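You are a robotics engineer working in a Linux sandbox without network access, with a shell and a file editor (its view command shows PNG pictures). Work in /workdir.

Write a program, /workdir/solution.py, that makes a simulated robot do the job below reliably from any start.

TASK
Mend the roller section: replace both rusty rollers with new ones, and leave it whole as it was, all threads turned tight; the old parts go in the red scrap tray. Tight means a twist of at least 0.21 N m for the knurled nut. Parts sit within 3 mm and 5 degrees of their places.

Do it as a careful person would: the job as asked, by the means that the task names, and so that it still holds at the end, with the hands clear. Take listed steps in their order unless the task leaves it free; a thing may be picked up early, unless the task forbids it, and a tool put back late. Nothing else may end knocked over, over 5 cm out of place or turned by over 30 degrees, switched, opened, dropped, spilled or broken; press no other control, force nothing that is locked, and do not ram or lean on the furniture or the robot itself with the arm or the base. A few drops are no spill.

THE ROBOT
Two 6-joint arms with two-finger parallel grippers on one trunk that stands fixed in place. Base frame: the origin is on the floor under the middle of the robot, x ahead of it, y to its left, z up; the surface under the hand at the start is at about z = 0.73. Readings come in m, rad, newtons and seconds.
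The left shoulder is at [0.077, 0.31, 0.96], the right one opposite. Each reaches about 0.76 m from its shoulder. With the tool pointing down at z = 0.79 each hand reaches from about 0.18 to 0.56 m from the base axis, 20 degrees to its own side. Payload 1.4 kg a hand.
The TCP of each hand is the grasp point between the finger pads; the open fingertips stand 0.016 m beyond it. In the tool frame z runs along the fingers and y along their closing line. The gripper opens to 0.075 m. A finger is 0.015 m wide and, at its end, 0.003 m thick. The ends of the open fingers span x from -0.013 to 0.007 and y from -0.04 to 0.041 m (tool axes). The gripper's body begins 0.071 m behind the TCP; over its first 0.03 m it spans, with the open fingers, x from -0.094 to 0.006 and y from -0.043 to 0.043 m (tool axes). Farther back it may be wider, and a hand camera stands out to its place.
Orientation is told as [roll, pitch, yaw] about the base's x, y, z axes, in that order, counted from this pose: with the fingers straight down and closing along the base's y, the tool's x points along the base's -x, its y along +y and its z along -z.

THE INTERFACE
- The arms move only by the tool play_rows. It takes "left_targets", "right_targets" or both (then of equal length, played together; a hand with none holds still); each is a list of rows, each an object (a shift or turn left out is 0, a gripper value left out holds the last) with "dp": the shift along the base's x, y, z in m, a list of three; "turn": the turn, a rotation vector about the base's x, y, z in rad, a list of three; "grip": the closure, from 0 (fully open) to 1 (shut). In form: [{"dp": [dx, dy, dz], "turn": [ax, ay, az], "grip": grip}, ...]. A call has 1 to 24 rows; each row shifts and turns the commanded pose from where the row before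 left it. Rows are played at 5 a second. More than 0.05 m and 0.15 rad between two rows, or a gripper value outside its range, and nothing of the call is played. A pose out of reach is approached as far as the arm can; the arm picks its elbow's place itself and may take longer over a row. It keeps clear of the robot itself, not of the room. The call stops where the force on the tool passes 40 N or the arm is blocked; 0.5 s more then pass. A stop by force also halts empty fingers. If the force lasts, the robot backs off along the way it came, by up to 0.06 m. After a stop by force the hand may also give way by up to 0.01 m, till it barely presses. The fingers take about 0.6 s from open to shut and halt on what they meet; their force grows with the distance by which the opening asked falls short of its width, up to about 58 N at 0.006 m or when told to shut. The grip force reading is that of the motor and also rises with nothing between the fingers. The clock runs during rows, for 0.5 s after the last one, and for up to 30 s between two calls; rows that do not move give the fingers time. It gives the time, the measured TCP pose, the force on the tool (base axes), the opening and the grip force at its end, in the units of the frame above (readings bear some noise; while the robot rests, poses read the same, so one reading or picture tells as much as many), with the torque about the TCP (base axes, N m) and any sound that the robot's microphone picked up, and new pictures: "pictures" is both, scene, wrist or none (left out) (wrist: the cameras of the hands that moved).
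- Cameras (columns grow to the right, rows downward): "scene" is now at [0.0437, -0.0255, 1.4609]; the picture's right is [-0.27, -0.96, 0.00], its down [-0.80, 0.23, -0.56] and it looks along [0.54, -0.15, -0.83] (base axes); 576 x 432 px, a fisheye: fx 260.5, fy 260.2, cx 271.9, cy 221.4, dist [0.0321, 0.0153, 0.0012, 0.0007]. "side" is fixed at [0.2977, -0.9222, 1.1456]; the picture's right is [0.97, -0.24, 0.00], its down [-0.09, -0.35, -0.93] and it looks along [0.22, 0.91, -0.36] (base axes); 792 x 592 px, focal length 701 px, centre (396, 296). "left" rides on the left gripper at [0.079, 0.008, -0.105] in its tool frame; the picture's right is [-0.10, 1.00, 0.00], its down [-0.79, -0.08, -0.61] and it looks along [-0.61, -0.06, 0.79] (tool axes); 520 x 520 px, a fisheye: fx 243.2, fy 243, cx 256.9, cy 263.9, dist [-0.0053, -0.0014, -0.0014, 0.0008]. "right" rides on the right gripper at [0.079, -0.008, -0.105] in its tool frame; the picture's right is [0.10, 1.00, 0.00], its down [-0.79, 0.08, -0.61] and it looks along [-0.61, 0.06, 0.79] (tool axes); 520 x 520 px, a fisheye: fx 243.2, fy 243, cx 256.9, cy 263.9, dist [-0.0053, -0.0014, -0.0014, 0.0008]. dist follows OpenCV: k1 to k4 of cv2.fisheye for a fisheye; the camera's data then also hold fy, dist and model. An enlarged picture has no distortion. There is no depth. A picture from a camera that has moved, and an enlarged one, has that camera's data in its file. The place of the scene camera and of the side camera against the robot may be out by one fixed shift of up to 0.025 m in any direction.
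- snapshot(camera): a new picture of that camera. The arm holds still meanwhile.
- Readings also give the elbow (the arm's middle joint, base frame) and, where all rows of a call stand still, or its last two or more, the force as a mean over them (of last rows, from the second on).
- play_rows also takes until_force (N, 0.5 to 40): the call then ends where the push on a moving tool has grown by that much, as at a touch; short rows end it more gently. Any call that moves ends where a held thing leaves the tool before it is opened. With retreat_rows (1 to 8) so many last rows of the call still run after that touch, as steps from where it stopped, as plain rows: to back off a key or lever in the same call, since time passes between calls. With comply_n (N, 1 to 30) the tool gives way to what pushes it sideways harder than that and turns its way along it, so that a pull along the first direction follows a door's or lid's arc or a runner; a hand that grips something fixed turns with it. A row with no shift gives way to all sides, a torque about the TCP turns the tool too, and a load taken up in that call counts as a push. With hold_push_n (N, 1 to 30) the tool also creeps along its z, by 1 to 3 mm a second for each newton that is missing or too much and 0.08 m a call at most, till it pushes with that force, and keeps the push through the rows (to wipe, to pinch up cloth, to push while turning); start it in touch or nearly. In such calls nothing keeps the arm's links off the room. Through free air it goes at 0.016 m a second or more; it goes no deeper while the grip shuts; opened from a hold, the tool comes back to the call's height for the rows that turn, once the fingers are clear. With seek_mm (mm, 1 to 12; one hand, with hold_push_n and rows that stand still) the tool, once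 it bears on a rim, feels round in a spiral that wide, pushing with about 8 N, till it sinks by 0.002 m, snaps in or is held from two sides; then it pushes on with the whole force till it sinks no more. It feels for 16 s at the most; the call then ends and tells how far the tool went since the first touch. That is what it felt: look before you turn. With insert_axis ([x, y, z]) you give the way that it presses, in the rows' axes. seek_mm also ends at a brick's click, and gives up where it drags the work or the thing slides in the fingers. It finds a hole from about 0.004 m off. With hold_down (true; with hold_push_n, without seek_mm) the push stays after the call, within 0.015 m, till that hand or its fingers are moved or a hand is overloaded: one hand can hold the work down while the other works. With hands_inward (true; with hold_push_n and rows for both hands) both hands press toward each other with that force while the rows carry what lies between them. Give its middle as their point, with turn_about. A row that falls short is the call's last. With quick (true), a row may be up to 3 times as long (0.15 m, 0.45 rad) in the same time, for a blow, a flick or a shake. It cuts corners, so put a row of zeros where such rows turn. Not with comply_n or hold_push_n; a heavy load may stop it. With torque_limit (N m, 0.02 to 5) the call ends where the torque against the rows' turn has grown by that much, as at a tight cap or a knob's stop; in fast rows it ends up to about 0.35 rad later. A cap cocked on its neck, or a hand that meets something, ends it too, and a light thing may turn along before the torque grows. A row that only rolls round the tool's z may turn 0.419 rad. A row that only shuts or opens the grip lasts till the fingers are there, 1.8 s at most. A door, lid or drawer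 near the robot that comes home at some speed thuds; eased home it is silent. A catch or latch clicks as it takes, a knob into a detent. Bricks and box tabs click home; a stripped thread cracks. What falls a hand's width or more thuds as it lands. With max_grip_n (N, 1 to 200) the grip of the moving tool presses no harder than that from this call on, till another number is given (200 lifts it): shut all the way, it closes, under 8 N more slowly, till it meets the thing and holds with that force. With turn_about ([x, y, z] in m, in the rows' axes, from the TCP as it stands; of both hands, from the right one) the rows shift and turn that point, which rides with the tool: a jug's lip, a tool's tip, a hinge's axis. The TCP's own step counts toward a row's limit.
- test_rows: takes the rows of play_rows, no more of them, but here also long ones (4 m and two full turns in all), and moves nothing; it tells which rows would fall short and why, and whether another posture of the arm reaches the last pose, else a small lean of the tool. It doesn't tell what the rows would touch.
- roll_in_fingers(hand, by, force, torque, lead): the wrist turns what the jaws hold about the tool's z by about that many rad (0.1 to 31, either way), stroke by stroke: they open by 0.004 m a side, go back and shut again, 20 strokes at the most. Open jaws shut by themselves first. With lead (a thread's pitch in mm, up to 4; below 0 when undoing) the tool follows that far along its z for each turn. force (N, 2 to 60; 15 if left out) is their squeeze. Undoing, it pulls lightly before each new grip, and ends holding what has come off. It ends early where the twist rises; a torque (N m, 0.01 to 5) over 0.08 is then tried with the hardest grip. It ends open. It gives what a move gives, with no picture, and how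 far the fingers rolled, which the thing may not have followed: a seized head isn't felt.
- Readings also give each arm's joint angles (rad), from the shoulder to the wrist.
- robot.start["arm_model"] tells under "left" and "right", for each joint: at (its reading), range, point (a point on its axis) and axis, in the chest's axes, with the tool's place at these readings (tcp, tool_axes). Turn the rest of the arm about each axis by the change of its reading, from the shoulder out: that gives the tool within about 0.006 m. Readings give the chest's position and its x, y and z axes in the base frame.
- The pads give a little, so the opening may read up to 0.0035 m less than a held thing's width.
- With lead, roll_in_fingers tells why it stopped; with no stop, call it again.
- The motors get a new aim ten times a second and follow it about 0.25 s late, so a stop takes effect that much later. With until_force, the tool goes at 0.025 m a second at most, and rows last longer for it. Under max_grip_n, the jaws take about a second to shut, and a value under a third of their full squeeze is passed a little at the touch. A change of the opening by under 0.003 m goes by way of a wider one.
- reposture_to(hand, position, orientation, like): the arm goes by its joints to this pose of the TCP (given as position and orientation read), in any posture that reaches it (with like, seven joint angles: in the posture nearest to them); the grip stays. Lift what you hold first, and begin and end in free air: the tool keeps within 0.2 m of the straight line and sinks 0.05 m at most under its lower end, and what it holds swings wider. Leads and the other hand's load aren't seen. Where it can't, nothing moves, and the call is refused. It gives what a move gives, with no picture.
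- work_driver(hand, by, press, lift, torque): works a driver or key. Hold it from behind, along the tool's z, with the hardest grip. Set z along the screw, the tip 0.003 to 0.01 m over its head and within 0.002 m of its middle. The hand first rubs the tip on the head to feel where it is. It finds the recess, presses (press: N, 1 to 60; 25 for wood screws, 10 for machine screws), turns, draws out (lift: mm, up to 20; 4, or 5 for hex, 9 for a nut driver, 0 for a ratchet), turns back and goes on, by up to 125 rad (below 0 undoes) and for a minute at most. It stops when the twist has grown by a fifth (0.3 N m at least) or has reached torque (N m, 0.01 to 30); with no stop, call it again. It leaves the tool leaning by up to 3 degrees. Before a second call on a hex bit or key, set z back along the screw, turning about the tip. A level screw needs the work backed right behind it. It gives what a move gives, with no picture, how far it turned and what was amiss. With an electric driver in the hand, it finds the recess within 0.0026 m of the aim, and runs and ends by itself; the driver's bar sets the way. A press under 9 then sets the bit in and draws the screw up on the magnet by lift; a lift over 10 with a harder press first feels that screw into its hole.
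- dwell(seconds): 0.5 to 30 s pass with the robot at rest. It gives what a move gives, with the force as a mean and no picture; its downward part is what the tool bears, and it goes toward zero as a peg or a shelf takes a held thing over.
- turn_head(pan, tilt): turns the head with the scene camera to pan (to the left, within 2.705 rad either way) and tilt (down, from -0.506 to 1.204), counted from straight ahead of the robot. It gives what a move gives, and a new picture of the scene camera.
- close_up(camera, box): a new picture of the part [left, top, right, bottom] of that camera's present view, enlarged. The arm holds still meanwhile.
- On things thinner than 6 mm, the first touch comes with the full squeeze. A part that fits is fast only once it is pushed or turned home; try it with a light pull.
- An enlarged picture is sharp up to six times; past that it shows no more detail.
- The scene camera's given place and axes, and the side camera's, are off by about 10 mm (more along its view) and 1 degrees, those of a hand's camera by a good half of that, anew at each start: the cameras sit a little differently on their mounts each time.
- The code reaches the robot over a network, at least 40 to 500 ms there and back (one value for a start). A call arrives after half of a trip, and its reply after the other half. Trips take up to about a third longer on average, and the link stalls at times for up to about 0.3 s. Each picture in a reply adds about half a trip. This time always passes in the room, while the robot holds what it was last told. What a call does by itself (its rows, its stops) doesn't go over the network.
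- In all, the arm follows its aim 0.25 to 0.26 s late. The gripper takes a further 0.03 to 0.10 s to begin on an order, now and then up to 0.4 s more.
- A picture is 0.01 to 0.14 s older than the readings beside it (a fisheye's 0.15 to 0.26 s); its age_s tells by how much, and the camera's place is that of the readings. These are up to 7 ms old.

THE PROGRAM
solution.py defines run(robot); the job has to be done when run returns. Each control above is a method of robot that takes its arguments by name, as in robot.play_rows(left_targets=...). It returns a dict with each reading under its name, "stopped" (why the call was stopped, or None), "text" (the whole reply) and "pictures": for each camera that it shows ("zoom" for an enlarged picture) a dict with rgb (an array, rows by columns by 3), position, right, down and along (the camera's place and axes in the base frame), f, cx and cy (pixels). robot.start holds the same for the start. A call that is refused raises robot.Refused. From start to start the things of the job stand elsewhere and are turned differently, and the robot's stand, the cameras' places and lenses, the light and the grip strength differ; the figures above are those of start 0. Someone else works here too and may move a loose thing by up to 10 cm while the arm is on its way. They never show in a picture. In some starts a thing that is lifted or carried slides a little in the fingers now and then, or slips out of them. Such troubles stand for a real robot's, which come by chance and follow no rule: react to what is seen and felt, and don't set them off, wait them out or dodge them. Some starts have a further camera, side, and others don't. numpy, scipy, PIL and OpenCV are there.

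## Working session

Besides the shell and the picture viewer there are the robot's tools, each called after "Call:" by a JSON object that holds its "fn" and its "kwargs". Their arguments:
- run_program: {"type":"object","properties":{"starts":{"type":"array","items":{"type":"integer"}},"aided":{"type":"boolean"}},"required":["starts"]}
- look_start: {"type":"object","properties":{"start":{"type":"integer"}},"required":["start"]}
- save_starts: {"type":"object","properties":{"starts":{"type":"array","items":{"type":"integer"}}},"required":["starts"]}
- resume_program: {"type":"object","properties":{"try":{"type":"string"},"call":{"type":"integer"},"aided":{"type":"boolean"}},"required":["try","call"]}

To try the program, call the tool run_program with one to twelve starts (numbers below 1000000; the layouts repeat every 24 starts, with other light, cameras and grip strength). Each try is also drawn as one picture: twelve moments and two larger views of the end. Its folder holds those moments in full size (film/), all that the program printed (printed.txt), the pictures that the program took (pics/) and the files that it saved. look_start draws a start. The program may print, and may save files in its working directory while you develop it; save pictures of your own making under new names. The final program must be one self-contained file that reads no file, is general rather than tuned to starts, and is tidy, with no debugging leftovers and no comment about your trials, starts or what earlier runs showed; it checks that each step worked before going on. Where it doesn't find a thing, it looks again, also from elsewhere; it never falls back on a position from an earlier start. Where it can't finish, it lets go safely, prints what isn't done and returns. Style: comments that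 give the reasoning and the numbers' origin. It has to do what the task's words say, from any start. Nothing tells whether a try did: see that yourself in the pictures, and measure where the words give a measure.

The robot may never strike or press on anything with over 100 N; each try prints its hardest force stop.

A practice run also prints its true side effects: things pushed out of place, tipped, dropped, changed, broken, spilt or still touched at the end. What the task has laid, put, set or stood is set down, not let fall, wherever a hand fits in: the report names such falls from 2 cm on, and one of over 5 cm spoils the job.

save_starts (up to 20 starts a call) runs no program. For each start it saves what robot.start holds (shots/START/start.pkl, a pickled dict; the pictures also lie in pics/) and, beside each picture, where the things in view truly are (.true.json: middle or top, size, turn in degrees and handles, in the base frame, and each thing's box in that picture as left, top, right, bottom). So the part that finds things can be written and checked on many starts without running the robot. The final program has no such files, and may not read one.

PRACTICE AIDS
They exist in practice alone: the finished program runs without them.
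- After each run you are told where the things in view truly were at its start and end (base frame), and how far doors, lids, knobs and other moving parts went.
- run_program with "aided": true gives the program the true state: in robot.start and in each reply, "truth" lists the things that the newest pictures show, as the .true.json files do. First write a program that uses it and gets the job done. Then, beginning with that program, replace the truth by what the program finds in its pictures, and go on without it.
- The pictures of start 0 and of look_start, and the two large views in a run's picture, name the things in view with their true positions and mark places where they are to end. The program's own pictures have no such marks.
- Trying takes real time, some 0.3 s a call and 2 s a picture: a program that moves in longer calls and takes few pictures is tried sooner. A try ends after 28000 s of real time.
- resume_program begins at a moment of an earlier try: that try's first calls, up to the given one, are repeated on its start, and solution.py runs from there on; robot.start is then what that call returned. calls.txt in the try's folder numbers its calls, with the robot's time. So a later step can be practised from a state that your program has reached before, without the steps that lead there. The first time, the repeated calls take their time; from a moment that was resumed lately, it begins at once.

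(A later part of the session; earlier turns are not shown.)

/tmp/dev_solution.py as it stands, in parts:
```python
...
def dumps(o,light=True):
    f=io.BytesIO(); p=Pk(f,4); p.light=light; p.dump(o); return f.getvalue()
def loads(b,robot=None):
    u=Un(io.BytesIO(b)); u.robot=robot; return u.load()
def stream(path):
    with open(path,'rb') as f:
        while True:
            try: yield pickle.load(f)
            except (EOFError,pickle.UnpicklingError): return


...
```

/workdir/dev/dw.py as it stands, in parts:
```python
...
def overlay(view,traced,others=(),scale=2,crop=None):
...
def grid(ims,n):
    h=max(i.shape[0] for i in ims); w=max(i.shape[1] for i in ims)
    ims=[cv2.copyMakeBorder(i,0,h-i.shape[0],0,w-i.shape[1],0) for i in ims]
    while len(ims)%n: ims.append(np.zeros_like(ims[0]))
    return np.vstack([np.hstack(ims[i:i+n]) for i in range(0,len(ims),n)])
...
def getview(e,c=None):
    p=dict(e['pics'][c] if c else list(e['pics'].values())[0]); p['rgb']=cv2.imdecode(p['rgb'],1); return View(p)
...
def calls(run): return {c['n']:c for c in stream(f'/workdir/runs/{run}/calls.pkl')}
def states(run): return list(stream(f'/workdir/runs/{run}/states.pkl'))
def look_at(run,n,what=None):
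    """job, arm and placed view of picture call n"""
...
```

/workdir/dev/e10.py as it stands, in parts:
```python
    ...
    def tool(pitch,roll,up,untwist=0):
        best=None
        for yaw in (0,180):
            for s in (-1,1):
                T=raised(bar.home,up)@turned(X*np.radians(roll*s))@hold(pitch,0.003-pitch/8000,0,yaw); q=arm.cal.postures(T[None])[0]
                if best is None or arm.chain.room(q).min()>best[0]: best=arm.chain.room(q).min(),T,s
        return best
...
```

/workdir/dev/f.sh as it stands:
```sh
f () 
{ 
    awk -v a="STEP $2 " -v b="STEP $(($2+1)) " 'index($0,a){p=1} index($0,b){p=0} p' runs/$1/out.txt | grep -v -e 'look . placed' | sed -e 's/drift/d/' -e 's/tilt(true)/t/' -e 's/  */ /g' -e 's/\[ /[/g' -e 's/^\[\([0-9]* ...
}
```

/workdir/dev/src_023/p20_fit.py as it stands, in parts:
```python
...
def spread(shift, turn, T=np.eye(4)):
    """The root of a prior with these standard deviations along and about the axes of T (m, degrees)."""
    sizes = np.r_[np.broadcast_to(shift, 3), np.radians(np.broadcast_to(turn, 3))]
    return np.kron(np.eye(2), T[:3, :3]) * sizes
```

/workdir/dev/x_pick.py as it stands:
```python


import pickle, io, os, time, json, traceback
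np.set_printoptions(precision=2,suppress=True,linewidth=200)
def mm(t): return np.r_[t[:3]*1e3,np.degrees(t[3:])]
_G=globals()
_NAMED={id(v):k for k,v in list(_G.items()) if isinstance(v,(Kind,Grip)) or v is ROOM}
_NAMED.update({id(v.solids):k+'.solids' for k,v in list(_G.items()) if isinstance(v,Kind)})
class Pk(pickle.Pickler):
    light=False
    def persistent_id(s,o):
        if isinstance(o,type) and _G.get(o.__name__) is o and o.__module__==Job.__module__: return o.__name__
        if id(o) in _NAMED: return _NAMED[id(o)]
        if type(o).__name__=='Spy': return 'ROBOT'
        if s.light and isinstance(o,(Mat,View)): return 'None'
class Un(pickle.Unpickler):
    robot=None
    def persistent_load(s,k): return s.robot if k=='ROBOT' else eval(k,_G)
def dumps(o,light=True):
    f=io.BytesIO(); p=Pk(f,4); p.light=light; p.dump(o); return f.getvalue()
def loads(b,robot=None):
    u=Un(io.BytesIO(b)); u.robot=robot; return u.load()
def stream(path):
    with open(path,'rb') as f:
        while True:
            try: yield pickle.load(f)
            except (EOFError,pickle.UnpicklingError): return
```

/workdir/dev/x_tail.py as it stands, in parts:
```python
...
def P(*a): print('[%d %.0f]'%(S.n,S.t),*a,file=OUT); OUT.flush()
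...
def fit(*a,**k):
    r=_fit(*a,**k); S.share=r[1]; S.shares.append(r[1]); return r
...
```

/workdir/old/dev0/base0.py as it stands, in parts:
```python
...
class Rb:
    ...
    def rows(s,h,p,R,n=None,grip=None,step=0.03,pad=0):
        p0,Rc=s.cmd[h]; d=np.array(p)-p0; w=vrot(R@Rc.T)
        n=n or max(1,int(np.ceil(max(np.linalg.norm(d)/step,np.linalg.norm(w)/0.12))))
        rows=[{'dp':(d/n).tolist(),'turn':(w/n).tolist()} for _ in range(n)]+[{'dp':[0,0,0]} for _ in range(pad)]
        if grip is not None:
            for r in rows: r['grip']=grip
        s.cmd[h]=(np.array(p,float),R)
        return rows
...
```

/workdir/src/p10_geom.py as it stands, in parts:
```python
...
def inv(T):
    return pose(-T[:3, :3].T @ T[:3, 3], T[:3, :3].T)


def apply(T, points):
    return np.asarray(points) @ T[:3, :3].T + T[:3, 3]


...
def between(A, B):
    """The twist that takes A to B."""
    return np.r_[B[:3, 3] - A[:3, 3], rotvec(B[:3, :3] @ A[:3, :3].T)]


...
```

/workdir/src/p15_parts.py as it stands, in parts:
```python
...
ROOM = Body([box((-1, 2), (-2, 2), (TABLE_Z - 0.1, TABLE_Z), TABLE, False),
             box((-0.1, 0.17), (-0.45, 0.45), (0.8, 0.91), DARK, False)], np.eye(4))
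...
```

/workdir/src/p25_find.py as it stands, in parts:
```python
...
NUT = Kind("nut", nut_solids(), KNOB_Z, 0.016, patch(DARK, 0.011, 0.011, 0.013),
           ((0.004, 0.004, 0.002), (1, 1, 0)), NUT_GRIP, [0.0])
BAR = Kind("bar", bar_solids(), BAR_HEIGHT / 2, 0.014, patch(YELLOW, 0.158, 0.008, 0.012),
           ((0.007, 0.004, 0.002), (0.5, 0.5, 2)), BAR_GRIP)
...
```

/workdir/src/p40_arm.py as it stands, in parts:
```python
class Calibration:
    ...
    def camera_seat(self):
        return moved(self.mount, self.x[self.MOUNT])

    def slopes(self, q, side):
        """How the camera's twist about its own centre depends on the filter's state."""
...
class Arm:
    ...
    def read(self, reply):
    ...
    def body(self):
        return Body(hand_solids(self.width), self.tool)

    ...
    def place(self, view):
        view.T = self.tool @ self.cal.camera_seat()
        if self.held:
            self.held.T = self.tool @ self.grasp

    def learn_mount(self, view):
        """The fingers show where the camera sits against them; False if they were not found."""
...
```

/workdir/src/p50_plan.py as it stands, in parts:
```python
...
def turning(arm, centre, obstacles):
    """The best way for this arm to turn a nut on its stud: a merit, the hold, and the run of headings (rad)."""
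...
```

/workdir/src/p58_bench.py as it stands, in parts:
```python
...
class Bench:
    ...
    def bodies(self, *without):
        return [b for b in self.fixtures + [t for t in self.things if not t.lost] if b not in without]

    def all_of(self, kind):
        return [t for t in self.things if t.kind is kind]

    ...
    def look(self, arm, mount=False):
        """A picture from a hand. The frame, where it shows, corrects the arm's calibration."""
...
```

View /tmp/m.png

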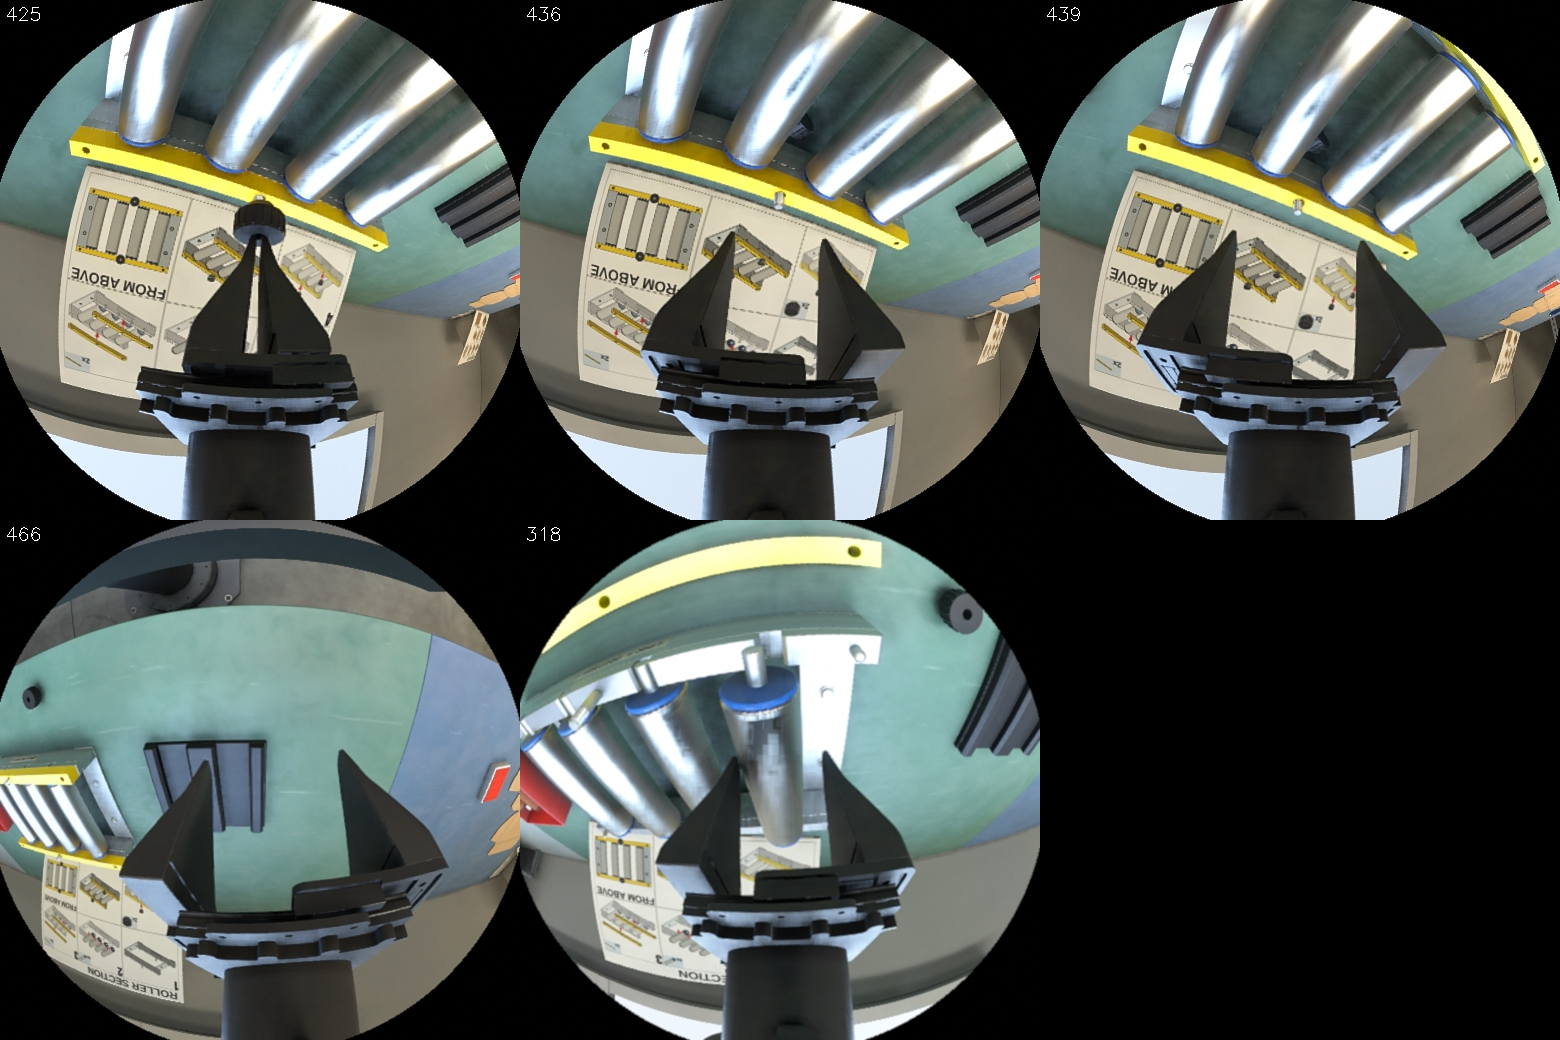

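```bash
cd /workdir && cat > dev/t_calls.py <<'EOF'
exec(open('/workdir/dev/dw.py').read())
b,k=sys.argv[1].split('_'); run=f'{b}_start{k}'; C=calls(run); h=sys.argv[4]; h={'r':'right','l':'left'}[h]
for n in range(int(sys.argv[2]),int(sys.argv[3])+1):
    c=C[n]; r=c['r']; rows=c['args'].get(h+'_targets',[])
    if h+'_position' not in r: print(n,c['name']); continue
    tr=[(t['name'][:9],(np.array(t['centre'])*1e3).round().tolist(),t.get('tilt')) for t in r.get('truth',[]) if 'centre' in t and np.linalg.norm(np.array(t['centre'])-r[h+'_position'])<0.06 and 'bar' not in t['name']] if c['pics'] else ''
    print(n,c['name'][:5],len(rows),'t%.1f'%r['time'],'sum',(np.sum([x['dp'] for x in rows],0)*1e3).round(0) if rows else '','g',rows[-1].get('grip') and round(rows[-1]['grip'],2) if rows else '','P',(np.array(r[h+'_position'])*1e3).round(1),'w%.1f'%(r[h+'_grip_width']*1e3),'G',r[h+'_gripper_force'],'F',r[h+'_contact_force'],(r.get('stopped') or '')[:40],r.get('sound',''),tr)
EOF
python3 dev/t_calls.py 027_59 415 431 r; python3 dev/t_calls.py 027_70 303 312 l; for r in runs/0[12]*; do [ -f $r/out.txt ] && awk -v r=${r##*/} '/STEP/{s=$4" "$6} /  !.*held thing/{printf "%s%s s%s; ", r, $1, s}' $r/out.txt; done
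```

```text
415 snapshot
416 play_ 14 t1039.6 sum [22. 20. 22.] g 1.0 P [533.5 -91.4 820.1] w28.8 G 58.9 F [3.9, 3.7, 6.2]   
417 play_ 24 t1045.0 sum [  6. -11.   3.] g 0.31 P [ 546.1 -100.2  825.7] w51.4 G 0.0 F [1.3, 1.1, 1.4]   
418 play_ 1 t1046.3 sum [ 8.  4. 29.] g 1.0 P [546.  -92.8 840.4] w0.0 G 45.4 F [5.5, 0.9, 3.0]   
419 play_ 24 t1051.8 sum [-13.   7. -32.] g 1.0 P [540.5 -93.9 831.9] w0.0 G 45.4 F [4.3, 1.7, 8.3]   
420 dwell 0 t1052.9 sum  g  P [546.6 -91.  838. ] w0.0 G 45.3 F [2.1, 3.3, 9.4]   
421 dwell 0 t1053.9 sum  g  P [546.6 -91.  838. ] w0.0 G 45.1 F [2.8, 1.3, 10.1]   
422 play_ 3 t1055.1 sum [10. -1. 32.] g 0.76 P [546.5 -93.1 838.6] w2.7 G 0.0 F [4.9, 3.1, 3.5]   
423 play_ 17 t1059.1 sum [-31. -18.  31.] g None P [ 521.9 -107.1  872. ] w3.1 G 0.1 F [2.1, 1.3, -0.5]   
424 play_ 11 t1062.4 sum [ -4.  -2. -27.] g 0.31 P [ 513.9 -109.8  857.2] w3.1 G 0.0 F [-0.7, -0.2, 0.8]   
425 snapshot
426 play_ 11 t1065.7 sum [ 25.  18. -37.] g None P [ 524.8 -101.7  821.4] w3.7 G 0.1 F [-7.7, -4.0, 4.9]   
427 play_ 10 t1068.3 sum [-4. -9. -8.] g None P [ 525.1 -102.   821.4] w3.5 G 0.1 F [-3.7, -0.7, 6.5]   
428 play_ 12 t1071.2 sum [ 1. -1. -1.] g None P [539.4 -98.6 816.3] w51.7 G 0.1 F [-0.2, 0.1, 1.8]   
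429 play_ 11 t1074.0 sum [-1. -0.  0.] g None P [538.7 -99.1 814.6] w51.7 G 0.0 F [0.7, 1.6, 1.1]   
430 play_ 15 t1077.6 sum [ 4. 12. 10.] g 1.0 P [533.8 -94.9 811.6] w7.1 G 59.2 F [1.3, -0.6, 0.7]   
431 dwell 0 t1078.7 sum  g  P [543.3 -89.9 821.8] w7.1 G 59.1 F [6.1, 3.4, 6.1]   
303 play_ 23 t987.0 sum [  32. -302.  -12.] g None P [494.1  67.9 828.3] w39.7 G 53.8 F [0.9, 0.7, -2.2]   
304 snapshot
305 play_ 12 t992.0 sum [  0.   0. -28.] g None P [494.7  66.5 800.1] w39.7 G 54.3 F [0.3, -1.0, -3.0]   
306 dwell 0 t993.4 sum  g  P [494.6  66.7 799.8] w39.7 G 54.1 F [-0.2, -0.9, -2.3]   
307 play_ 12 t996.8 sum [  0.  -0. -14.] g None P [501.3  50.8 815.9] w0.0 G 35.9 F [0.8, -1.6, 6.4]   
308 dwell 0 t998.3 sum  g  P [501.4  50.5 815.4] w0.0 G 35.8 F [-0.7, -1.1, 5.4]   
309 play_ 13 t1000.0 sum [-0. 12. -0.] g None P [502.5  68.  825.9] w0.0 G 35.5 F [-0.9, 0.5, 0.5] stopped in row 5 (left hand): the held t  
310 dwell 0 t1001.4 sum  g  P [502.6  67.1 825.9] w0.0 G 35.0 F [-1.2, 0.5, -0.1]   
311 dwell 0 t1002.9 sum  g  P [502.6  67.1 825.9] w0.0 G 35.6 F [-0.5, 0.7, 0.0]   
312 repos 0 t1004.0 sum  g  P [502.7  67.5 826. ] w0.0 G 35.3 F [-0.7, -0.3, 0.8]   
010_start0[108 s7 nut; 017_start1[49 s2 cpu; 019_start4[93 s2 cpu; 022_start10[158 s10 bar; 024_start28[134 s8 ; 024_start28[146 s8 ; 024_start28[163 s8 ; 024_start28[201 s8 ; 024_start28[212 s8 ; 024_start28[227 s8 ; 024_start52[184 s8 ; 025_start28[161 s8 ; 025_start28[175 s8 ; 025_start28[200 s8 ; 025_start28[215 s8 ; 025_start28[233 s8 ; 025_start52[143 s8 ; 025_start52[166 s8 ; 025_start52[201 s8 ; 026_start28[178 s8 ; 026_start28[220 s8 ; 027_start50[163 s9 bar; 027_start57[177 s9 bar; 027_start57[347 s16 bar; 027_start70[264 s13 new; 027_start70[309 s14 new; 
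```

```bash
cd /workdir && cat > dev/t_swing.py <<'EOF'
exec(open('/workdir/dev/dw.py').read())
for run in sorted(sum([glob.glob(f'/workdir/runs/{b}*') for b in sys.argv[1:]],[])):
    run=os.path.basename(run); C=calls(run); ST=states(run); CK={c['step']:c['n'] for c in stream(f'/workdir/runs/{run}/check.pkl')}
    for step in (8,17):
        if step not in CK: continue
        a,b=CK[step],CK.get(step+1,max(C)); ns=[n for n in range(a+1,b+1) if C[n]['args'].get('quick')]
        if not ns: continue
        st=[s for s in ST if s['n']<ns[0]][-1]; job=loads(st['job']); h=[k for k in C[ns[0]]['args'] if 'targets' in k][0].split('_')[0]
        arm=[x for x in job.arms if x.name==h][0]; nut=job.all_of(NUT)[1]; arm.held=None; arm.shunned=[]
        _,grasp,win=turning(arm,nut.home[:3,3],job.bodies(nut)); sw=[];stq=[]
        for n in range(ns[0],ns[-1]+1):
            if h+'_position' not in C[n]['r']: continue
            arm.read(C[n]['r'])
            if n in ns:
                off=((arm.tool@inv(grasp))[:3,3]-nut.home[:3,3])*1e3; g=C[n]['args'][h+'_targets'][-1].get('grip',1)
                if n+1 in ns and C[n+1]['args'][h+'_targets'][-1].get('grip',1)==g and len(C[n+1]['args'][h+'_targets'])==24: continue
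                (sw if g<0.9 else stq).append(off)
        sw=np.array(sw); stq=np.array(stq)
        print(run[-2:],step,'lean%.0f'%np.degrees(np.arccos(-grasp[2,2])),'swing xy max %.1f'%np.hypot(*sw[:,:2].T).max(),'z',*sw[:,2].round().astype(int),'| stroke z',*stq[:14,2].round().astype(int))
EOF
python3 dev/t_swing.py 027 2>&1 | cut -c1-170
```

```text
48 8 lean35 swing xy max 1.7 z 0 0 1 1 1 1 2 3 3 4 3 4 4 4 4 5 5 6 6 6 7 7 6 | stroke z -1 0 1 1 1 2 2 3 3 4 3 3 4 4
48 17 lean35 swing xy max 6.8 z 14 15 12 14 7 9 11 11 6 7 10 7 7 6 5 1 6 5 6 8 7 | stroke z 7 13 13 11 12 7 6 10 11 5 7 6 7 6
50 8 lean28 swing xy max 2.7 z -1 -1 0 0 1 1 1 2 2 3 2 3 4 4 5 5 5 6 6 6 | stroke z -2 -2 -1 -1 0 0 1 1 2 2 2 3 4 4
50 17 lean28 swing xy max 3.2 z 4 5 4 4 3 2 2 1 2 1 2 0 -1 -1 -1 -2 -2 -2 1 | stroke z 8 4 3 3 3 3 3 3 2 2 2 1 1 -1
51 8 lean28 swing xy max 2.8 z -3 -1 -1 -1 0 0 1 2 2 3 3 3 3 4 4 6 3 6 5 7 6 7 5 | stroke z -3 -1 -2 -2 0 -1 -1 2 1 2 2 3 3 4
51 17 lean28 swing xy max 3.4 z 3 2 3 2 1 0 1 0 -1 -1 0 -1 0 -3 -3 -3 -4 -2 -4 -2 -1 | stroke z 7 8 1 6 3 3 2 2 2 1 0 2 1 1
56 8 lean10 swing xy max 4.7 z 0 0 1 1 3 3 4 4 5 6 7 7 | stroke z 1 1 1 2 3 4 4 5 7 7 8 8
56 17 lean10 swing xy max 2.7 z 6 5 4 3 2 1 1 1 0 -1 0 | stroke z 6 5 5 4 3 3 2 1 1 1 1 1 1 1
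57 8 lean28 swing xy max 2.9 z -1 -1 -1 -1 -1 1 0 0 2 2 2 4 3 3 4 4 5 5 6 5 6 6 6 | stroke z 0 0 0 0 1 2 2 1 4 3 3 5 4 5
57 17 lean28 swing xy max 2.2 z 6 5 5 5 4 4 3 3 3 3 2 2 1 0 1 1 0 0 0 0 | stroke z 6 6 6 5 4 5 5 4 3 4 3 3 2 1
59 8 lean28 swing xy max 9.1 z 10 9 9 12 11 10 12 10 9 14 15 12 10 16 16 15 17 14 17 18 | stroke z -30 -21 -32 -38 -18 -25 -25 -28 -34 -21 -24 -33 -23 -32
59 17 lean28 swing xy max 2.1 z 11 | stroke z 2 15 -6
60 8 lean28 swing xy max 3.3 z -1 -2 0 0 -4 0 2 -2 -2 3 4 2 0 3 7 4 5 4 7 | stroke z 0 -1 -2 1 -4 2 2 -4 0 2 4 3 -3 4
60 17 lean28 swing xy max 4.2 z 3 5 3 2 1 2 4 0 3 2 5 -2 0 2 2 1 -2 0 | stroke z 7 -1 2 -5 -1 -1 2 2 -2 0 0 1 -5 -2
63 8 lean28 swing xy max 3.0 z -1 -1 0 0 1 1 1 2 1 0 3 4 5 5 5 4 7 | stroke z -1 1 1 1 2 2 0 2 2 1 4 2 3 6
63 17 lean28 swing xy max 3.0 z 8 6 6 5 5 5 5 2 3 2 1 1 1 1 1 0 -1 | stroke z 6 2 4 3 4 4 2 3 1 1 0 0 0 1
69 8 lean20 swing xy max 2.4 z 0 1 2 1 3 3 3 4 4 4 5 6 6 7 7 7 8 | stroke z 0 2 2 2 3 3 3 3 5 5 6 6 8 8
69 17 lean20 swing xy max 4.5 z 13 12 12 12 11 10 10 9 9 8 8 7 6 6 5 -5 | stroke z 7 10 10 9 9 9 8 8 7 6 6 5 6 6
70 8 lean35 swing xy max 2.5 z 1 1 0 1 1 2 0 2 2 1 2 3 3 4 4 4 5 5 5 6 6 5 6 8 6 7 8 | stroke z 1 1 0 1 1 2 1 3 3 1 2 3 3 4
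71 8 lean20 swing xy max 1.7 z 1 1 0 2 3 3 2 4 5 4 6 5 8 | stroke z 0 1 0 2 4 3 2 5 6 4 7 7 9
71 17 lean20 swing xy max 4.3 z -1 6 7 4 0 -2 1 -2 -1 3 -3 -2 1 | stroke z 6 -6 2 2 2 -3 -5 -4 -2 -3 1 1 1 1
```

```bash
cd /workdir && . dev/f.sh; W=110 f 027_start59 8 | sed -n '1,12p;24,34p'; W=110 f 027_start48 17 | head -22; W=110 f 027_start69 17 | head -16
```

```text
85 STEP 8 take_off nut cpu 43
85 turn[r lean28 win130]
88 locate nut 72 [93. -0.1 82.1 -0. 0. ] moved [0. -0.1 0.1 0. -0. 0. ] err [0. -0.1 4.1] yaw 0.0 t 0.0
90 reach True [-0.6 0.3 -1.2 -0.2 0.1 0.1]
93 stroke 0.40 w 28.5 G 58.5 Tz -0.12 F [2.5, 0.2, -4.3] at [-26.7 -7.6 -30.2]
97 stroke 0.76 w 27.9 G 58.5 Tz -0.1 F [3.1, 0.7, -1.9] at [-17.8 -4.6 -20.9]
101 stroke 1.12 w 26.3 G 59.1 Tz -0.05 F [2.7, 0.0, -4.0] at [-28.9 -9.4 -32.1]
105 stroke 1.48 w 27.8 G 58.5 Tz -0.03 F [-0.6, 0.8, -6.0] at [-32.5 -10.2 -37.9]
109 stroke 1.83 w 28.9 G 59.0 Tz -0.03 F [8.3, 0.9, 1.3] at [-18.3 -5. -18.4]
113 stroke 2.19 w 28.2 G 59.1 Tz -0.04 F [7.5, 2.1, 0.4] at [-23.4 -7. -25.4]
117 stroke 2.55 w 27.5 G 58.7 Tz -0.08 F [3.3, 0.9, -2.8] at [-23.6 -7.5 -25. ]
121 stroke 2.91 w 26.6 G 59.0 Tz -0.01 F [8.0, 2.9, 0.0] at [-27. -7.2 -27.8]
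166 stroke 5.97 w 28.2 G 58.7 Tz -0.06 F [5.5, 1.3, 1.6] at [1.2 1.3 14.5]
171 pull False 0.6 mm -13 N; 0.5 mm -2 N;
173 stroke 6.15 w 28.1 G 57.3 Tz -0.05 F [4.8, 3.1, -1.7] at [1.2 0.8 13.7]
178 pull False 0.4 mm -14 N; 0.0 mm -3 N;
180 stroke 6.33 w 28.9 G 58.7 Tz 0.0 F [-0.7, -0.2, -1.2] at [1.4 0.9 14.8]
183 pull True 22.0 mm -2 N;
184 grasp nut 25/84/84 w 28.9 [89.7 -1. 114.2 25.2 0.1] slid [5.7 -0.2 2.3 0. 1.2 0. ] err [-2.3 -1. 6.2] yaw 
187 grasp nut 76/84/88 w 28.9 [38.6 -206.9 28.2 -4.6 -1.3] slid [-0.1 0. 0.9 0. 1.6 -0. ] err [-4.4 -1.9 5.2] 
190 lower True [41.3 -205.1 15.1 -4.8 0.7] F [-0.7, -0.6, 6.0]
193 locate nut 79 [43. -205.2 15.4 -4.8 0.7] moved [1.7 -0.1 0.3 0. 0. -0. ] err [-3. -2.2 5.4] yaw 0.0 t 0.0
336 STEP 17 screw_on nut cpu 127
336 turn[r lean35 win110]
339 locate nut 72 [23.2 -207.8 14.6 -8. 0.3] moved [-1.6 0.7 -0.1 -0. -0. -0. ] err [-1.8 -0.8 4.6] yaw 0.0 t 
341 reach True [-1.2 -0.2 -0.4 0.2 0.1 0.1]
345 grasp nut 96 w 26.9 [25.2 -209.3 35.9 -8. 0.8] slid [-0.4 0. -0.5 -0.2 0.4 0.1] err [-2.8 -2.3 3.9] yaw 0.
348 grasp nut 98 w 26.9 [93.8 0.9 107.4 21.2 0.1] slid [0.2 -0. -0.2 0. 0.3 0. ] err [-2.2 -1.1 5.4] yaw 0.0 t
350 dab 4 aim [-0.3 -0.2 0. ] d [0. 0. 0.] at [4.7 0.4 0.1] h 5.1 tilt 1.3 F [-2.3, -0.4, 4.5]
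353 dab 4 aim [-0.3 -0.2 0. ] d [3.5 0.4 0. ] at [-2.5 -0.5 -0. ] h 0.3 tilt 0.4 F [-3.2, -0.1, 3.5]
356 lower True [90.3 -1.8 89.3 21.1 0.6] F [4.2, 1.0, 2.8]
357 grasp nut 98 w 26.9 [90.6 -1.7 90.3 21.1 -0.2] slid [-0. -0. 0. -0. 0.9 0. ] err [-2.4 -1.7 4.3] yaw 0.0 t
358 stroke 5.85 w 26.9 G 58.0 Tz 0.05 F [-3.6, -1.9, 2.8] at [-1.7 0.7 7.2]
361 stroke 5.54 w 28.7 G 57.8 Tz 0.07 F [-2.7, -0.4, 3.3] at [1.8 -2.1 13. ]
364 stroke 5.24 w 27.0 G 58.1 Tz 0.11 F [-2.9, -1.9, 3.7] at [2.5 -1.9 13. ]
367 stroke 4.93 w 28.6 G 58.3 Tz 0.04 F [-5.4, -4.2, 3.4] at [2.5 -1.7 11.7]
370 stroke 4.63 w 27.5 G 58.2 Tz 0.07 F [-7.5, -4.9, 1.8] at [3.1 -1.9 11.9]
373 stroke 4.32 w 28.4 G 57.8 Tz 0.05 F [-3.4, -2.3, -0.1] at [1.9 -1.3 7.2]
376 stroke 4.01 w 28.0 G 56.7 Tz 0.08 F [-6.8, -4.1, 0.5] at [2.2 -1. 6.8]
379 stroke 3.71 w 28.0 G 58.0 Tz 0.02 F [-3.4, -2.0, 2.5] at [2.4 -2. 10.6]
382 stroke 3.40 w 28.5 G 57.8 Tz 0.07 F [-5.3, -3.4, 2.4] at [3. -2.3 11. ]
385 stroke 3.10 w 27.0 G 56.4 Tz 0.01 F [-1.8, -0.8, 1.5] at [0.9 -1.4 5.6]
388 stroke 2.79 w 28.5 G 57.9 Tz 0.09 F [-5.1, -5.0, 0.0] at [2.2 -1.6 7.1]
391 stroke 2.49 w 26.7 G 57.2 Tz 0.06 F [-4.4, -2.7, 1.7] at [2.8 -2. 6.8]
327 STEP 17 screw_on nut cpu 90
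327 turn[l lean20 win150]
330 locate nut 88 [120. 281.7 15.6 -11.9 0.3] moved [-0.4 -0.3 0. -0. 0. 0. ] err [0.2 2.8 5.6] yaw 0.0 t 0.0
332 reach True [0. 0.6 -0. -0.4 0.2 -0. ]
336 grasp nut 91 w 27.9 [119.3 282.3 30. -11.9 -0.5] slid [0.1 0.4 -0.1 0.1 -0.2 -0.1] err [0.2 2.6 5. ] yaw 0
339 grasp nut 89 w 27.9 [94.6 -1.2 109. -43.1 0.1] slid [0.1 0. -0. -0. -0.1 0. ] err [0.2 -0.2 3. ] yaw 0.0 t
341 dab 4 aim [-0.3 -0.2 0. ] d [0. 0. 0.] at [2.9 0.4 -0. ] h 3.9 tilt 0.5 F [1.0, -1.0, 6.0]
343 dab 4 aim [-0.3 -0.2 0. ] d [2.3 0.4 -0. ] at [-0.4 0.5 0.1] h 2.3 tilt 0.3 F [0.7, 0.6, 1.6]
345 dab 4 aim [0.5 -0.6 0. ] d [2.2 0.7 0. ] at [1.3 -1.2 0.1] h 4.0 tilt 0.5 F [0.3, -0.7, 3.6]
348 dab 4 aim [-1.3 -0.4 -0. ] d [2.5 0.5 0. ] at [-0.6 0.2 -0.2] h 2.0 tilt 0.6 F [0.8, 0.2, 1.7]
350 dab 4 aim [-2. -0.5 0. ] d [2.7 0.7 -0. ] at [-1.4 -0.8 -0.1] h 3.7 tilt 0.6 F [-1.4, -0.9, 3.8]
352 dab 4 aim [0.9 0.3 0.1] d [2.9 0.5 -0.1] at [0.3 0.4 -0. ] h -0.1 tilt 0.3 F [0.5, -0.4, 3.6]
355 lower True [93.1 -0.1 89.4 -43.1 0.3] F [6.2, 0.0, 3.1]
356 grasp nut 89 w 27.3 [93.1 -0.2 89.5 -43.1 0.3] slid [0. -0.1 0. 0. 0. -0. ] err [0.1 -0.6 3.5] yaw 0.0 t 0
357 stroke 5.79 w 27.1 G 58.0 Tz 0.01 F [-5.4, -0.4, 0.4] at [0.9 -0.5 7.3]
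359 stroke 5.38 w 28.8 G 58.2 Tz 0.02 F [-3.0, -1.1, 1.1] at [1.8 -2.2 11.8]
```

```bash
cd /workdir && python3 dev/t_calls.py 027_59 89 102 r | cut -c1-130; python3 - <<'EOF'
exec(open('/workdir/dev/dw.py').read())
for k in (59,48,50,60):
    ST=states(f'027_start{k}')
    for n in (30,90,400):
        s=[s for s in ST if s['n']<n][-1]; a=loads(s['job']).arms[0]
        print(k,s['n'],(a.lead*1e3).round(0).tolist(),'slack',(a.cal.x[12:18]*1e3).round(1),'sag',(a.cal.x[6:12]*1e3).round(1))
EOF
cat dev/t_lead.py | head -30
```

```text
89 play_ 11 t264.7 sum [ 27.  16. -37.] g None P [ 532.  -101.   808.7] w51.8 G 0.1 F [-5.5, -2.6, 0.5]   
90 play_ 10 t267.3 sum [-8. -7. -9.] g None P [ 535.3 -100.4  809.5] w51.8 G 0.0 F [0.2, 0.8, 0.8]   
91 play_ 14 t270.8 sum [ 3. 12. 14.] g 0.31 P [542.8 -89.9 826. ] w51.8 G 0.1 F [0.7, -0.4, 2.0]   
92 play_ 1 t271.9 sum [-6. -5. -6.] g 1.0 P [541.8 -92.7 823.9] w28.6 G 58.6 F [-0.4, -0.2, 4.1]   
93 play_ 24 t277.3 sum [12. -5.  6.] g 1.0 P [ 515.2 -109.4  789.9] w28.5 G 58.5 F [2.5, 0.2, -4.3]   
94 play_ 3 t278.5 sum [ 2.  4. 17.] g 0.31 P [ 542.6 -101.1  812.7] w51.9 G 0.2 F [7.3, 2.6, -0.9]   
95 play_ 24 t284.1 sum [ -8.   6. -16.] g 0.31 P [542.4 -90.7 824.7] w51.8 G 0.1 F [0.5, -0.5, 0.4]   
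96 play_ 1 t285.4 sum [-6. -6. -6.] g 1.0 P [540.6 -93.  823.2] w28.4 G 58.9 F [2.3, 1.0, 5.2]   
97 play_ 24 t290.8 sum [12. -5.  6.] g 1.0 P [ 523.7 -106.6  797.9] w27.9 G 58.5 F [3.1, 0.7, -1.9]   
98 play_ 2 t291.8 sum [-0.  4. 16.] g 0.31 P [ 538.7 -101.6  808.1] w52.0 G 0.1 F [8.3, 1.4, -0.7]   
99 play_ 24 t297.1 sum [ -6.   7. -15.] g 0.31 P [541.8 -89.5 824.7] w52.0 G 0.1 F [-0.4, -1.7, 0.3]   
100 play_ 1 t298.0 sum [ -5. -10.  -7.] g 1.0 P [540.4 -93.8 824.7] w27.0 G 59.0 F [3.3, 3.3, 5.3]   
101 play_ 24 t303.4 sum [11. -1.  7.] g 1.0 P [ 513.  -111.1  788.4] w26.3 G 59.1 F [2.7, 0.0, -4.0]   
102 play_ 3 t304.6 sum [ 1.  4. 17.] g 0.31 P [ 539.8 -102.4  811.9] w51.7 G 0.1 F [4.8, 1.2, -1.2]   
59 27 [[-5.0, -5.0, -11.0, -9.0, -10.0, -12.0], [7.0, 9.0, 11.0, 6.0, 12.0, 12.0]] slack [2.5 0.5 0.5 0.9 2.  1.5] sag [ 0.   1.  -0.7  1.6  0.6  0. ]
59 88 [[-6.0, -5.0, -12.0, -9.0, -9.0, -12.0], [7.0, 9.0, 9.0, 5.0, 12.0, 12.0]] slack [2.5 0.2 0.5 0.4 2.  1.5] sag [ 0.   1.5 -2.5  3.6  2.5  0. ]
59 399 [[-6.0, -3.0, -16.0, -2.0, -8.0, -13.0], [6.0, 10.0, 3.0, 6.0, 12.0, 12.0]] slack [ 2.4 -0.4 -0.1 -1.8  1.5  0.8] sag [ 0.   1.3 -1.1  1.  -0.6  0. ]
48 28 [[-7.0, -5.0, -11.0, -7.0, -12.0, -12.0], [7.0, 9.0, 8.0, 6.0, 12.0, 12.0]] slack [2.5 0.5 0.5 1.  2.  1.5] sag [0.  0.4 0.  2.  2.5 0. ]
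48 77 [[-6.0, -5.0, -10.0, -7.0, -10.0, -12.0], [7.0, 9.0, 7.0, 5.0, 12.0, 12.0]] slack [2.2 0.4 0.6 0.3 1.8 1.6] sag [0.  0.6 0.1 2.8 3.  0. ]
48 357 [[-5.0, -15.0, -6.0, -15.0, -8.0, -14.0], [8.0, 7.0, 15.0, -6.0, 12.0, 10.0]] slack [ 2.   0.4  0.2 -0.3  0.   0.4] sag [ 0.   0.7 -0.2  7.9  6.7  0. ]
50 28 [[-9.0, -4.0, -11.0, -8.0, -13.0, -12.0], [7.0, 9.0, 9.0, 6.0, 12.0, 12.0]] slack [2.5 0.5 0.5 1.  2.  1.5] sag [0.  0.5 0.2 4.  5.  0. ]
50 84 [[-9.0, -4.0, -12.0, -9.0, -12.0, -11.0], [7.0, 9.0, 8.0, 7.0, 12.0, 12.0]] slack [2.6 0.6 0.5 1.3 1.9 1.5] sag [ 0.   0.4 -0.4  5.   4.8  0. ]
50 395 [[-9.0, -4.0, -7.0, -7.0, -14.0, -11.0], [8.0, 9.0, 7.0, 1.0, 12.0, 11.0]] slack [3.  1.  0.1 0.3 1.4 1.6] sag [ 0.   0.8 -0.7  7.4  5.8  0. ]
60 28 [[-7.0, -4.0, -11.0, -10.0, -13.0, -14.0], [7.0, 9.0, 10.0, 6.0, 12.0, 12.0]] slack [2.5 0.5 0.5 0.9 2.  1.5] sag [0.  0.1 0.2 1.9 3.7 0. ]
60 89 [[-7.0, -4.0, -11.0, -10.0, -13.0, -14.0], [7.0, 9.0, 10.0, 6.0, 12.0, 12.0]] slack [2.5 0.5 0.5 0.9 2.  1.5] sag [0.  0.1 0.2 1.9 3.7 0. ]
60 396 [[-6.0, -4.0, -16.0, -10.0, -12.0, -15.0], [6.0, 8.0, 11.0, 5.0, 12.0, 10.0]] slack [4.7 0.7 0.4 0.5 0.6 1.5] sag [ 0.   0.9 -0.   8.9 16.4  0. ]
# t_lead.py RUN from to [arm]: aim minus reading for each joint at the end of each move (mrad), with the last direction
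exec(open('/workdir/dev/dw.py').read())
b,k=sys.argv[1].split('_'); run=f'{b}_start{k}'; a,b=map(int,sys.argv[2:4]); n=sys.argv[4] if len(sys.argv)>4 else 'right'
ST=states(run); arm=[x for x in loads(ST[0]['job']).arms if x.name==n][0]; ch=arm.chain; sent=ch.forward(ch.at)[0]; prev=None
for c in stream(f'/workdir/runs/{run}/calls.pkl'):
    if c['name']=='reposture_to' and c['args']['hand']==n: sent=pose(c['args']['position'],Rotation.from_euler('xyz',c['args']['orientation']).as_matrix()@DOWN)
    rows=c['args'].get(n+'_targets',[])
    for x in rows: sent=moved(sent,np.r_[x['dp'],x['turn']])
    if n+'_position' not in c['r']: continue
    q=np.array(c['r'][n+'_joint angles'])[ch.used]
    if a<=c['n']<=b and rows:
        aim=ch.backward(sent[None])[0]
        print(c['n'],'%2d'%len(rows),'q',q.round(2),'aim-q',((aim-q)*1e3).round(0).astype(int),'dq',np.clip((q-prev)*1e3,-99,99).round(0).astype(int),'F',c['r'][n+'_contact_force'])
    prev=q
for s in ST:
    if a<=s['n']<=b and s['what']=='look':
        x=[x for x in loads(s['job']).arms if x.name==n][0]; print(s['n'],(x.lead*1e3).round(0).astype(int).tolist(),(x.cal.x[Calibration.SLACK]*1e3).round(1))
```

```bash
cd /workdir && cat > dev/t_pose.py <<'EOF'
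# t_pose.py RUN:call ... : the section as placed in that picture, and what a free fit would say
exec(open('/workdir/dev/dw.py').read())
ims=[]
for a in sys.argv[1:]:
    run,n=a.split(':'); n=int(n); b,k=run.split('_'); run=f'{b}_start{k}'
    job,arm,v=look_at(run,n)
    seated=[t for t in job.things if t.seated]; exact=[job.frame]+[t for t in seated if t.kind is BAR]; rough=[t for t in seated if t not in exact]
    others=[arm.body()]+job.bodies(ROOM,*exact,*rough); tcp=arm.tool[:3,3]; R=job.frame.T[:3,:3]
    H=arm.cal.slopes(arm.q,arm.side); A=np.hstack([np.eye(3),np.cross(np.eye(3),tcp-v.T[:3,3]).T])
    o='%s filter sd %s'%(a,(np.sqrt(np.diag(A@H@arm.cal.P@H.T@A.T))*1e3).round(1))
    for name,tr,ot in (('exact',exact,rough+others),('all',exact+rough,others)):
        root=spread(0.004,1.0); m,sh,I=fit(v,tr,ot,v.T[:3,3],root)
        o+=' | %s %.2f tcp %s sd %s'%(name,sh,((apply(inv(m),tcp)-tcp)@R*1e3).round(1),(np.sqrt(np.diag(A@np.linalg.inv(I+np.linalg.inv(root@root))@A.T))*1e3).round(1))
    print(o)
    im=overlay(v,exact+rough,others,1.5); cv2.putText(im,a,(5,20),0,0.6,(255,255,255)); ims.append(im[:560])
cv2.imwrite('/tmp/m.png',grid(ims,min(len(ims),2)))
EOF
python3 dev/t_pose.py 027_59:330 027_59:343 027_59:399 027_59:436
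```

```text
027_59:330 filter sd [0.4 0.4 0.4] | exact 0.97 tcp [-1.9  0.4 -1.5] sd [1.2 1.6 1.5] | all 0.73 tcp [-2.6 -0.2 -1.7] sd [0.6 0.6 0.8]
027_59:343 filter sd [0.4 0.4 0.4] | exact 0.95 tcp [-2.7  0.3 -2.5] sd [1.2 1.8 1.4] | all 0.78 tcp [-4.7  0.4 -3.5] sd [0.5 0.5 0.7]
027_59:399 filter sd [0.3 0.3 0.2] | exact 0.93 tcp [-1.5  0.2  0.7] sd [0.8 0.7 0.5] | all 0.89 tcp [ 2.4  0.8 -1. ] sd [0.5 0.1 0.3]
027_59:436 filter sd [0.2 0.3 0.2] | exact 0.98 tcp [ 0.1  0.6 -0.1] sd [1.1 0.9 0.6] | all 0.83 tcp [ 0.3  0.6 -0.9] sd [0.7 0.3 0.3]
```

View /tmp/m.png

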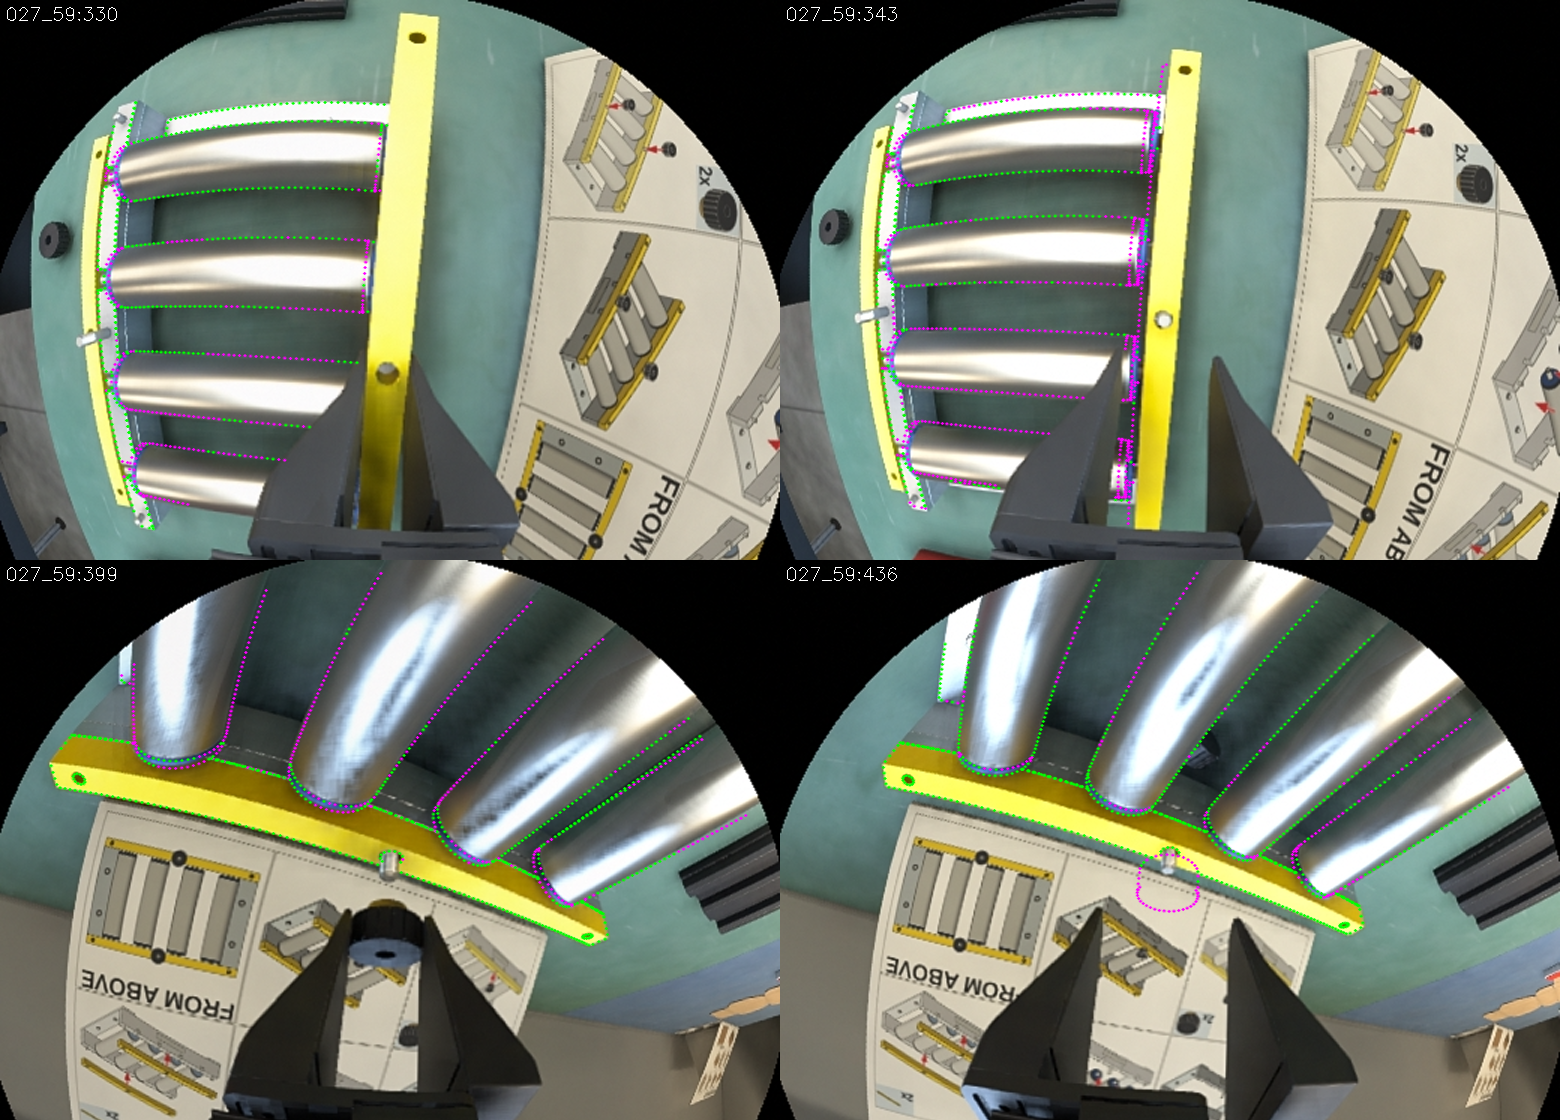

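```bash
cd /workdir && cat > dev/t_data.py <<'EOF'
# builds /workdir/dev/looks/RUN.pkl: for each look the readings, free fits of the section and a true point
exec(open('/workdir/dev/dw.py').read())
cv2.setNumThreads(1)
TN={'nut':'knurled nut','bar':'guide bar','rusty roller':'rusty roller','new roller':'steel roller'}
os.makedirs('/workdir/dev/looks',exist_ok=True)
for run in sys.argv[1:]:
    C=calls(run); ST=states(run); CK=list(stream(f'/workdir/runs/{run}/check.pkl')); F=CK[-1]['F']; out=[]
    if F is None: continue
    for i,s in enumerate(ST):
        if s['what']!='look' or s['n']+1 not in C or not C[s['n']+1]['pics']: continue
        n=s['n']+1; job=loads(s['job']); arm=[a for a in job.arms if a.name==s['arm']][0]; v=getview(C[n])
        e=dict(n=n,arm=arm.name,q=arm.q,side=arm.side,load=arm.cal.load,step=[c['step'] for c in CK if c['n']<n][-1],x0=arm.cal.x.copy(),P0=arm.cal.P.copy(),seen=arm.cal.seen_at,frame=job.frame.T)
        first=not any(o['arm']==arm.name for o in out)
        arm.look=lambda:(arm.place(v),v)[1]
        if first:
            arm.learn_mount(v); e['x0'],e['P0']=arm.cal.x.copy(),arm.cal.P.copy(); e['chain'],e['mount']=dumps(arm.chain),arm.cal.mount
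        job.look(arm); e['placed']=v.placed; e['cam']=v.T.copy(); e['tcp']=arm.tool[:3,3]
        seated=[t for t in job.things if t.seated]; exact=[job.frame]+[t for t in seated if t.kind is BAR]; rough=[t for t in seated if t not in exact]
        others=[arm.body()]+job.bodies(ROOM,*exact,*rough); root=spread(0.003,0.8); eye=v.T[:3,3]; L=np.linalg.inv(root@root)
        m,sh,I=fit(v,exact+rough,others,eye,root); d=between(v.T,m@v.T); e['all']=(sh,I,(I+L)@d)
        rollers=[t for t in rough if t.kind is not NUT]
        m2,sh,I=fit(v,exact,rough+others,eye,root,d); e['exact']=(sh,I,(I+L)@between(v.T,m2@v.T))
        nx=ST[i+1] if i+1<len(ST) else None
        if nx and nx['n']==n and nx['what'] in('grasp','located'):
            j2=loads(nx['job']); a2=[a for a in j2.arms if a.name==s['arm']][0]
            th=a2.held if nx['what']=='grasp' else min([t for t in j2.things if t.kind.grip],key=lambda t:np.linalg.norm(t.T[:3,3]-apply(a2.tool,(0,0,0.05))))
            W=job.frame.T@inv(F); tr=[apply(W,t['centre']) for t in C[n]['r'].get('truth',[]) if t['name']==TN[th.kind.name] and 'centre' in t]
            if tr:
                p=min(tr,key=lambda p:np.linalg.norm(p-th.T[:3,3]))+(0,0,0.004*(th.kind is NUT))
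                e['pt']=(nx['what'],th.kind.name,apply(inv(a2.tool@a2.cal.camera_seat()),th.T[:3,3]),p,th.seated)
        out.append(e)
    pickle.dump(out,open(f'/workdir/dev/looks/{run}.pkl','wb')); print(run,len(out),flush=True)
EOF
export OMP_NUM_THREADS=1 OPENBLAS_NUM_THREADS=1; (time python3 dev/t_data.py $(ls runs | grep -e ^023 | grep -v 28)) > /tmp/a.log 2>&1 &
export OMP_NUM_THREADS=1 OPENBLAS_NUM_THREADS=1; python3 dev/t_data.py $(ls runs | grep -e ^027 | grep -v 58) > /tmp/b.log 2>&1; wait; tail -5 /tmp/a.log /tmp/b.log
```

```text
tail: option used in invalid context -- 5
```

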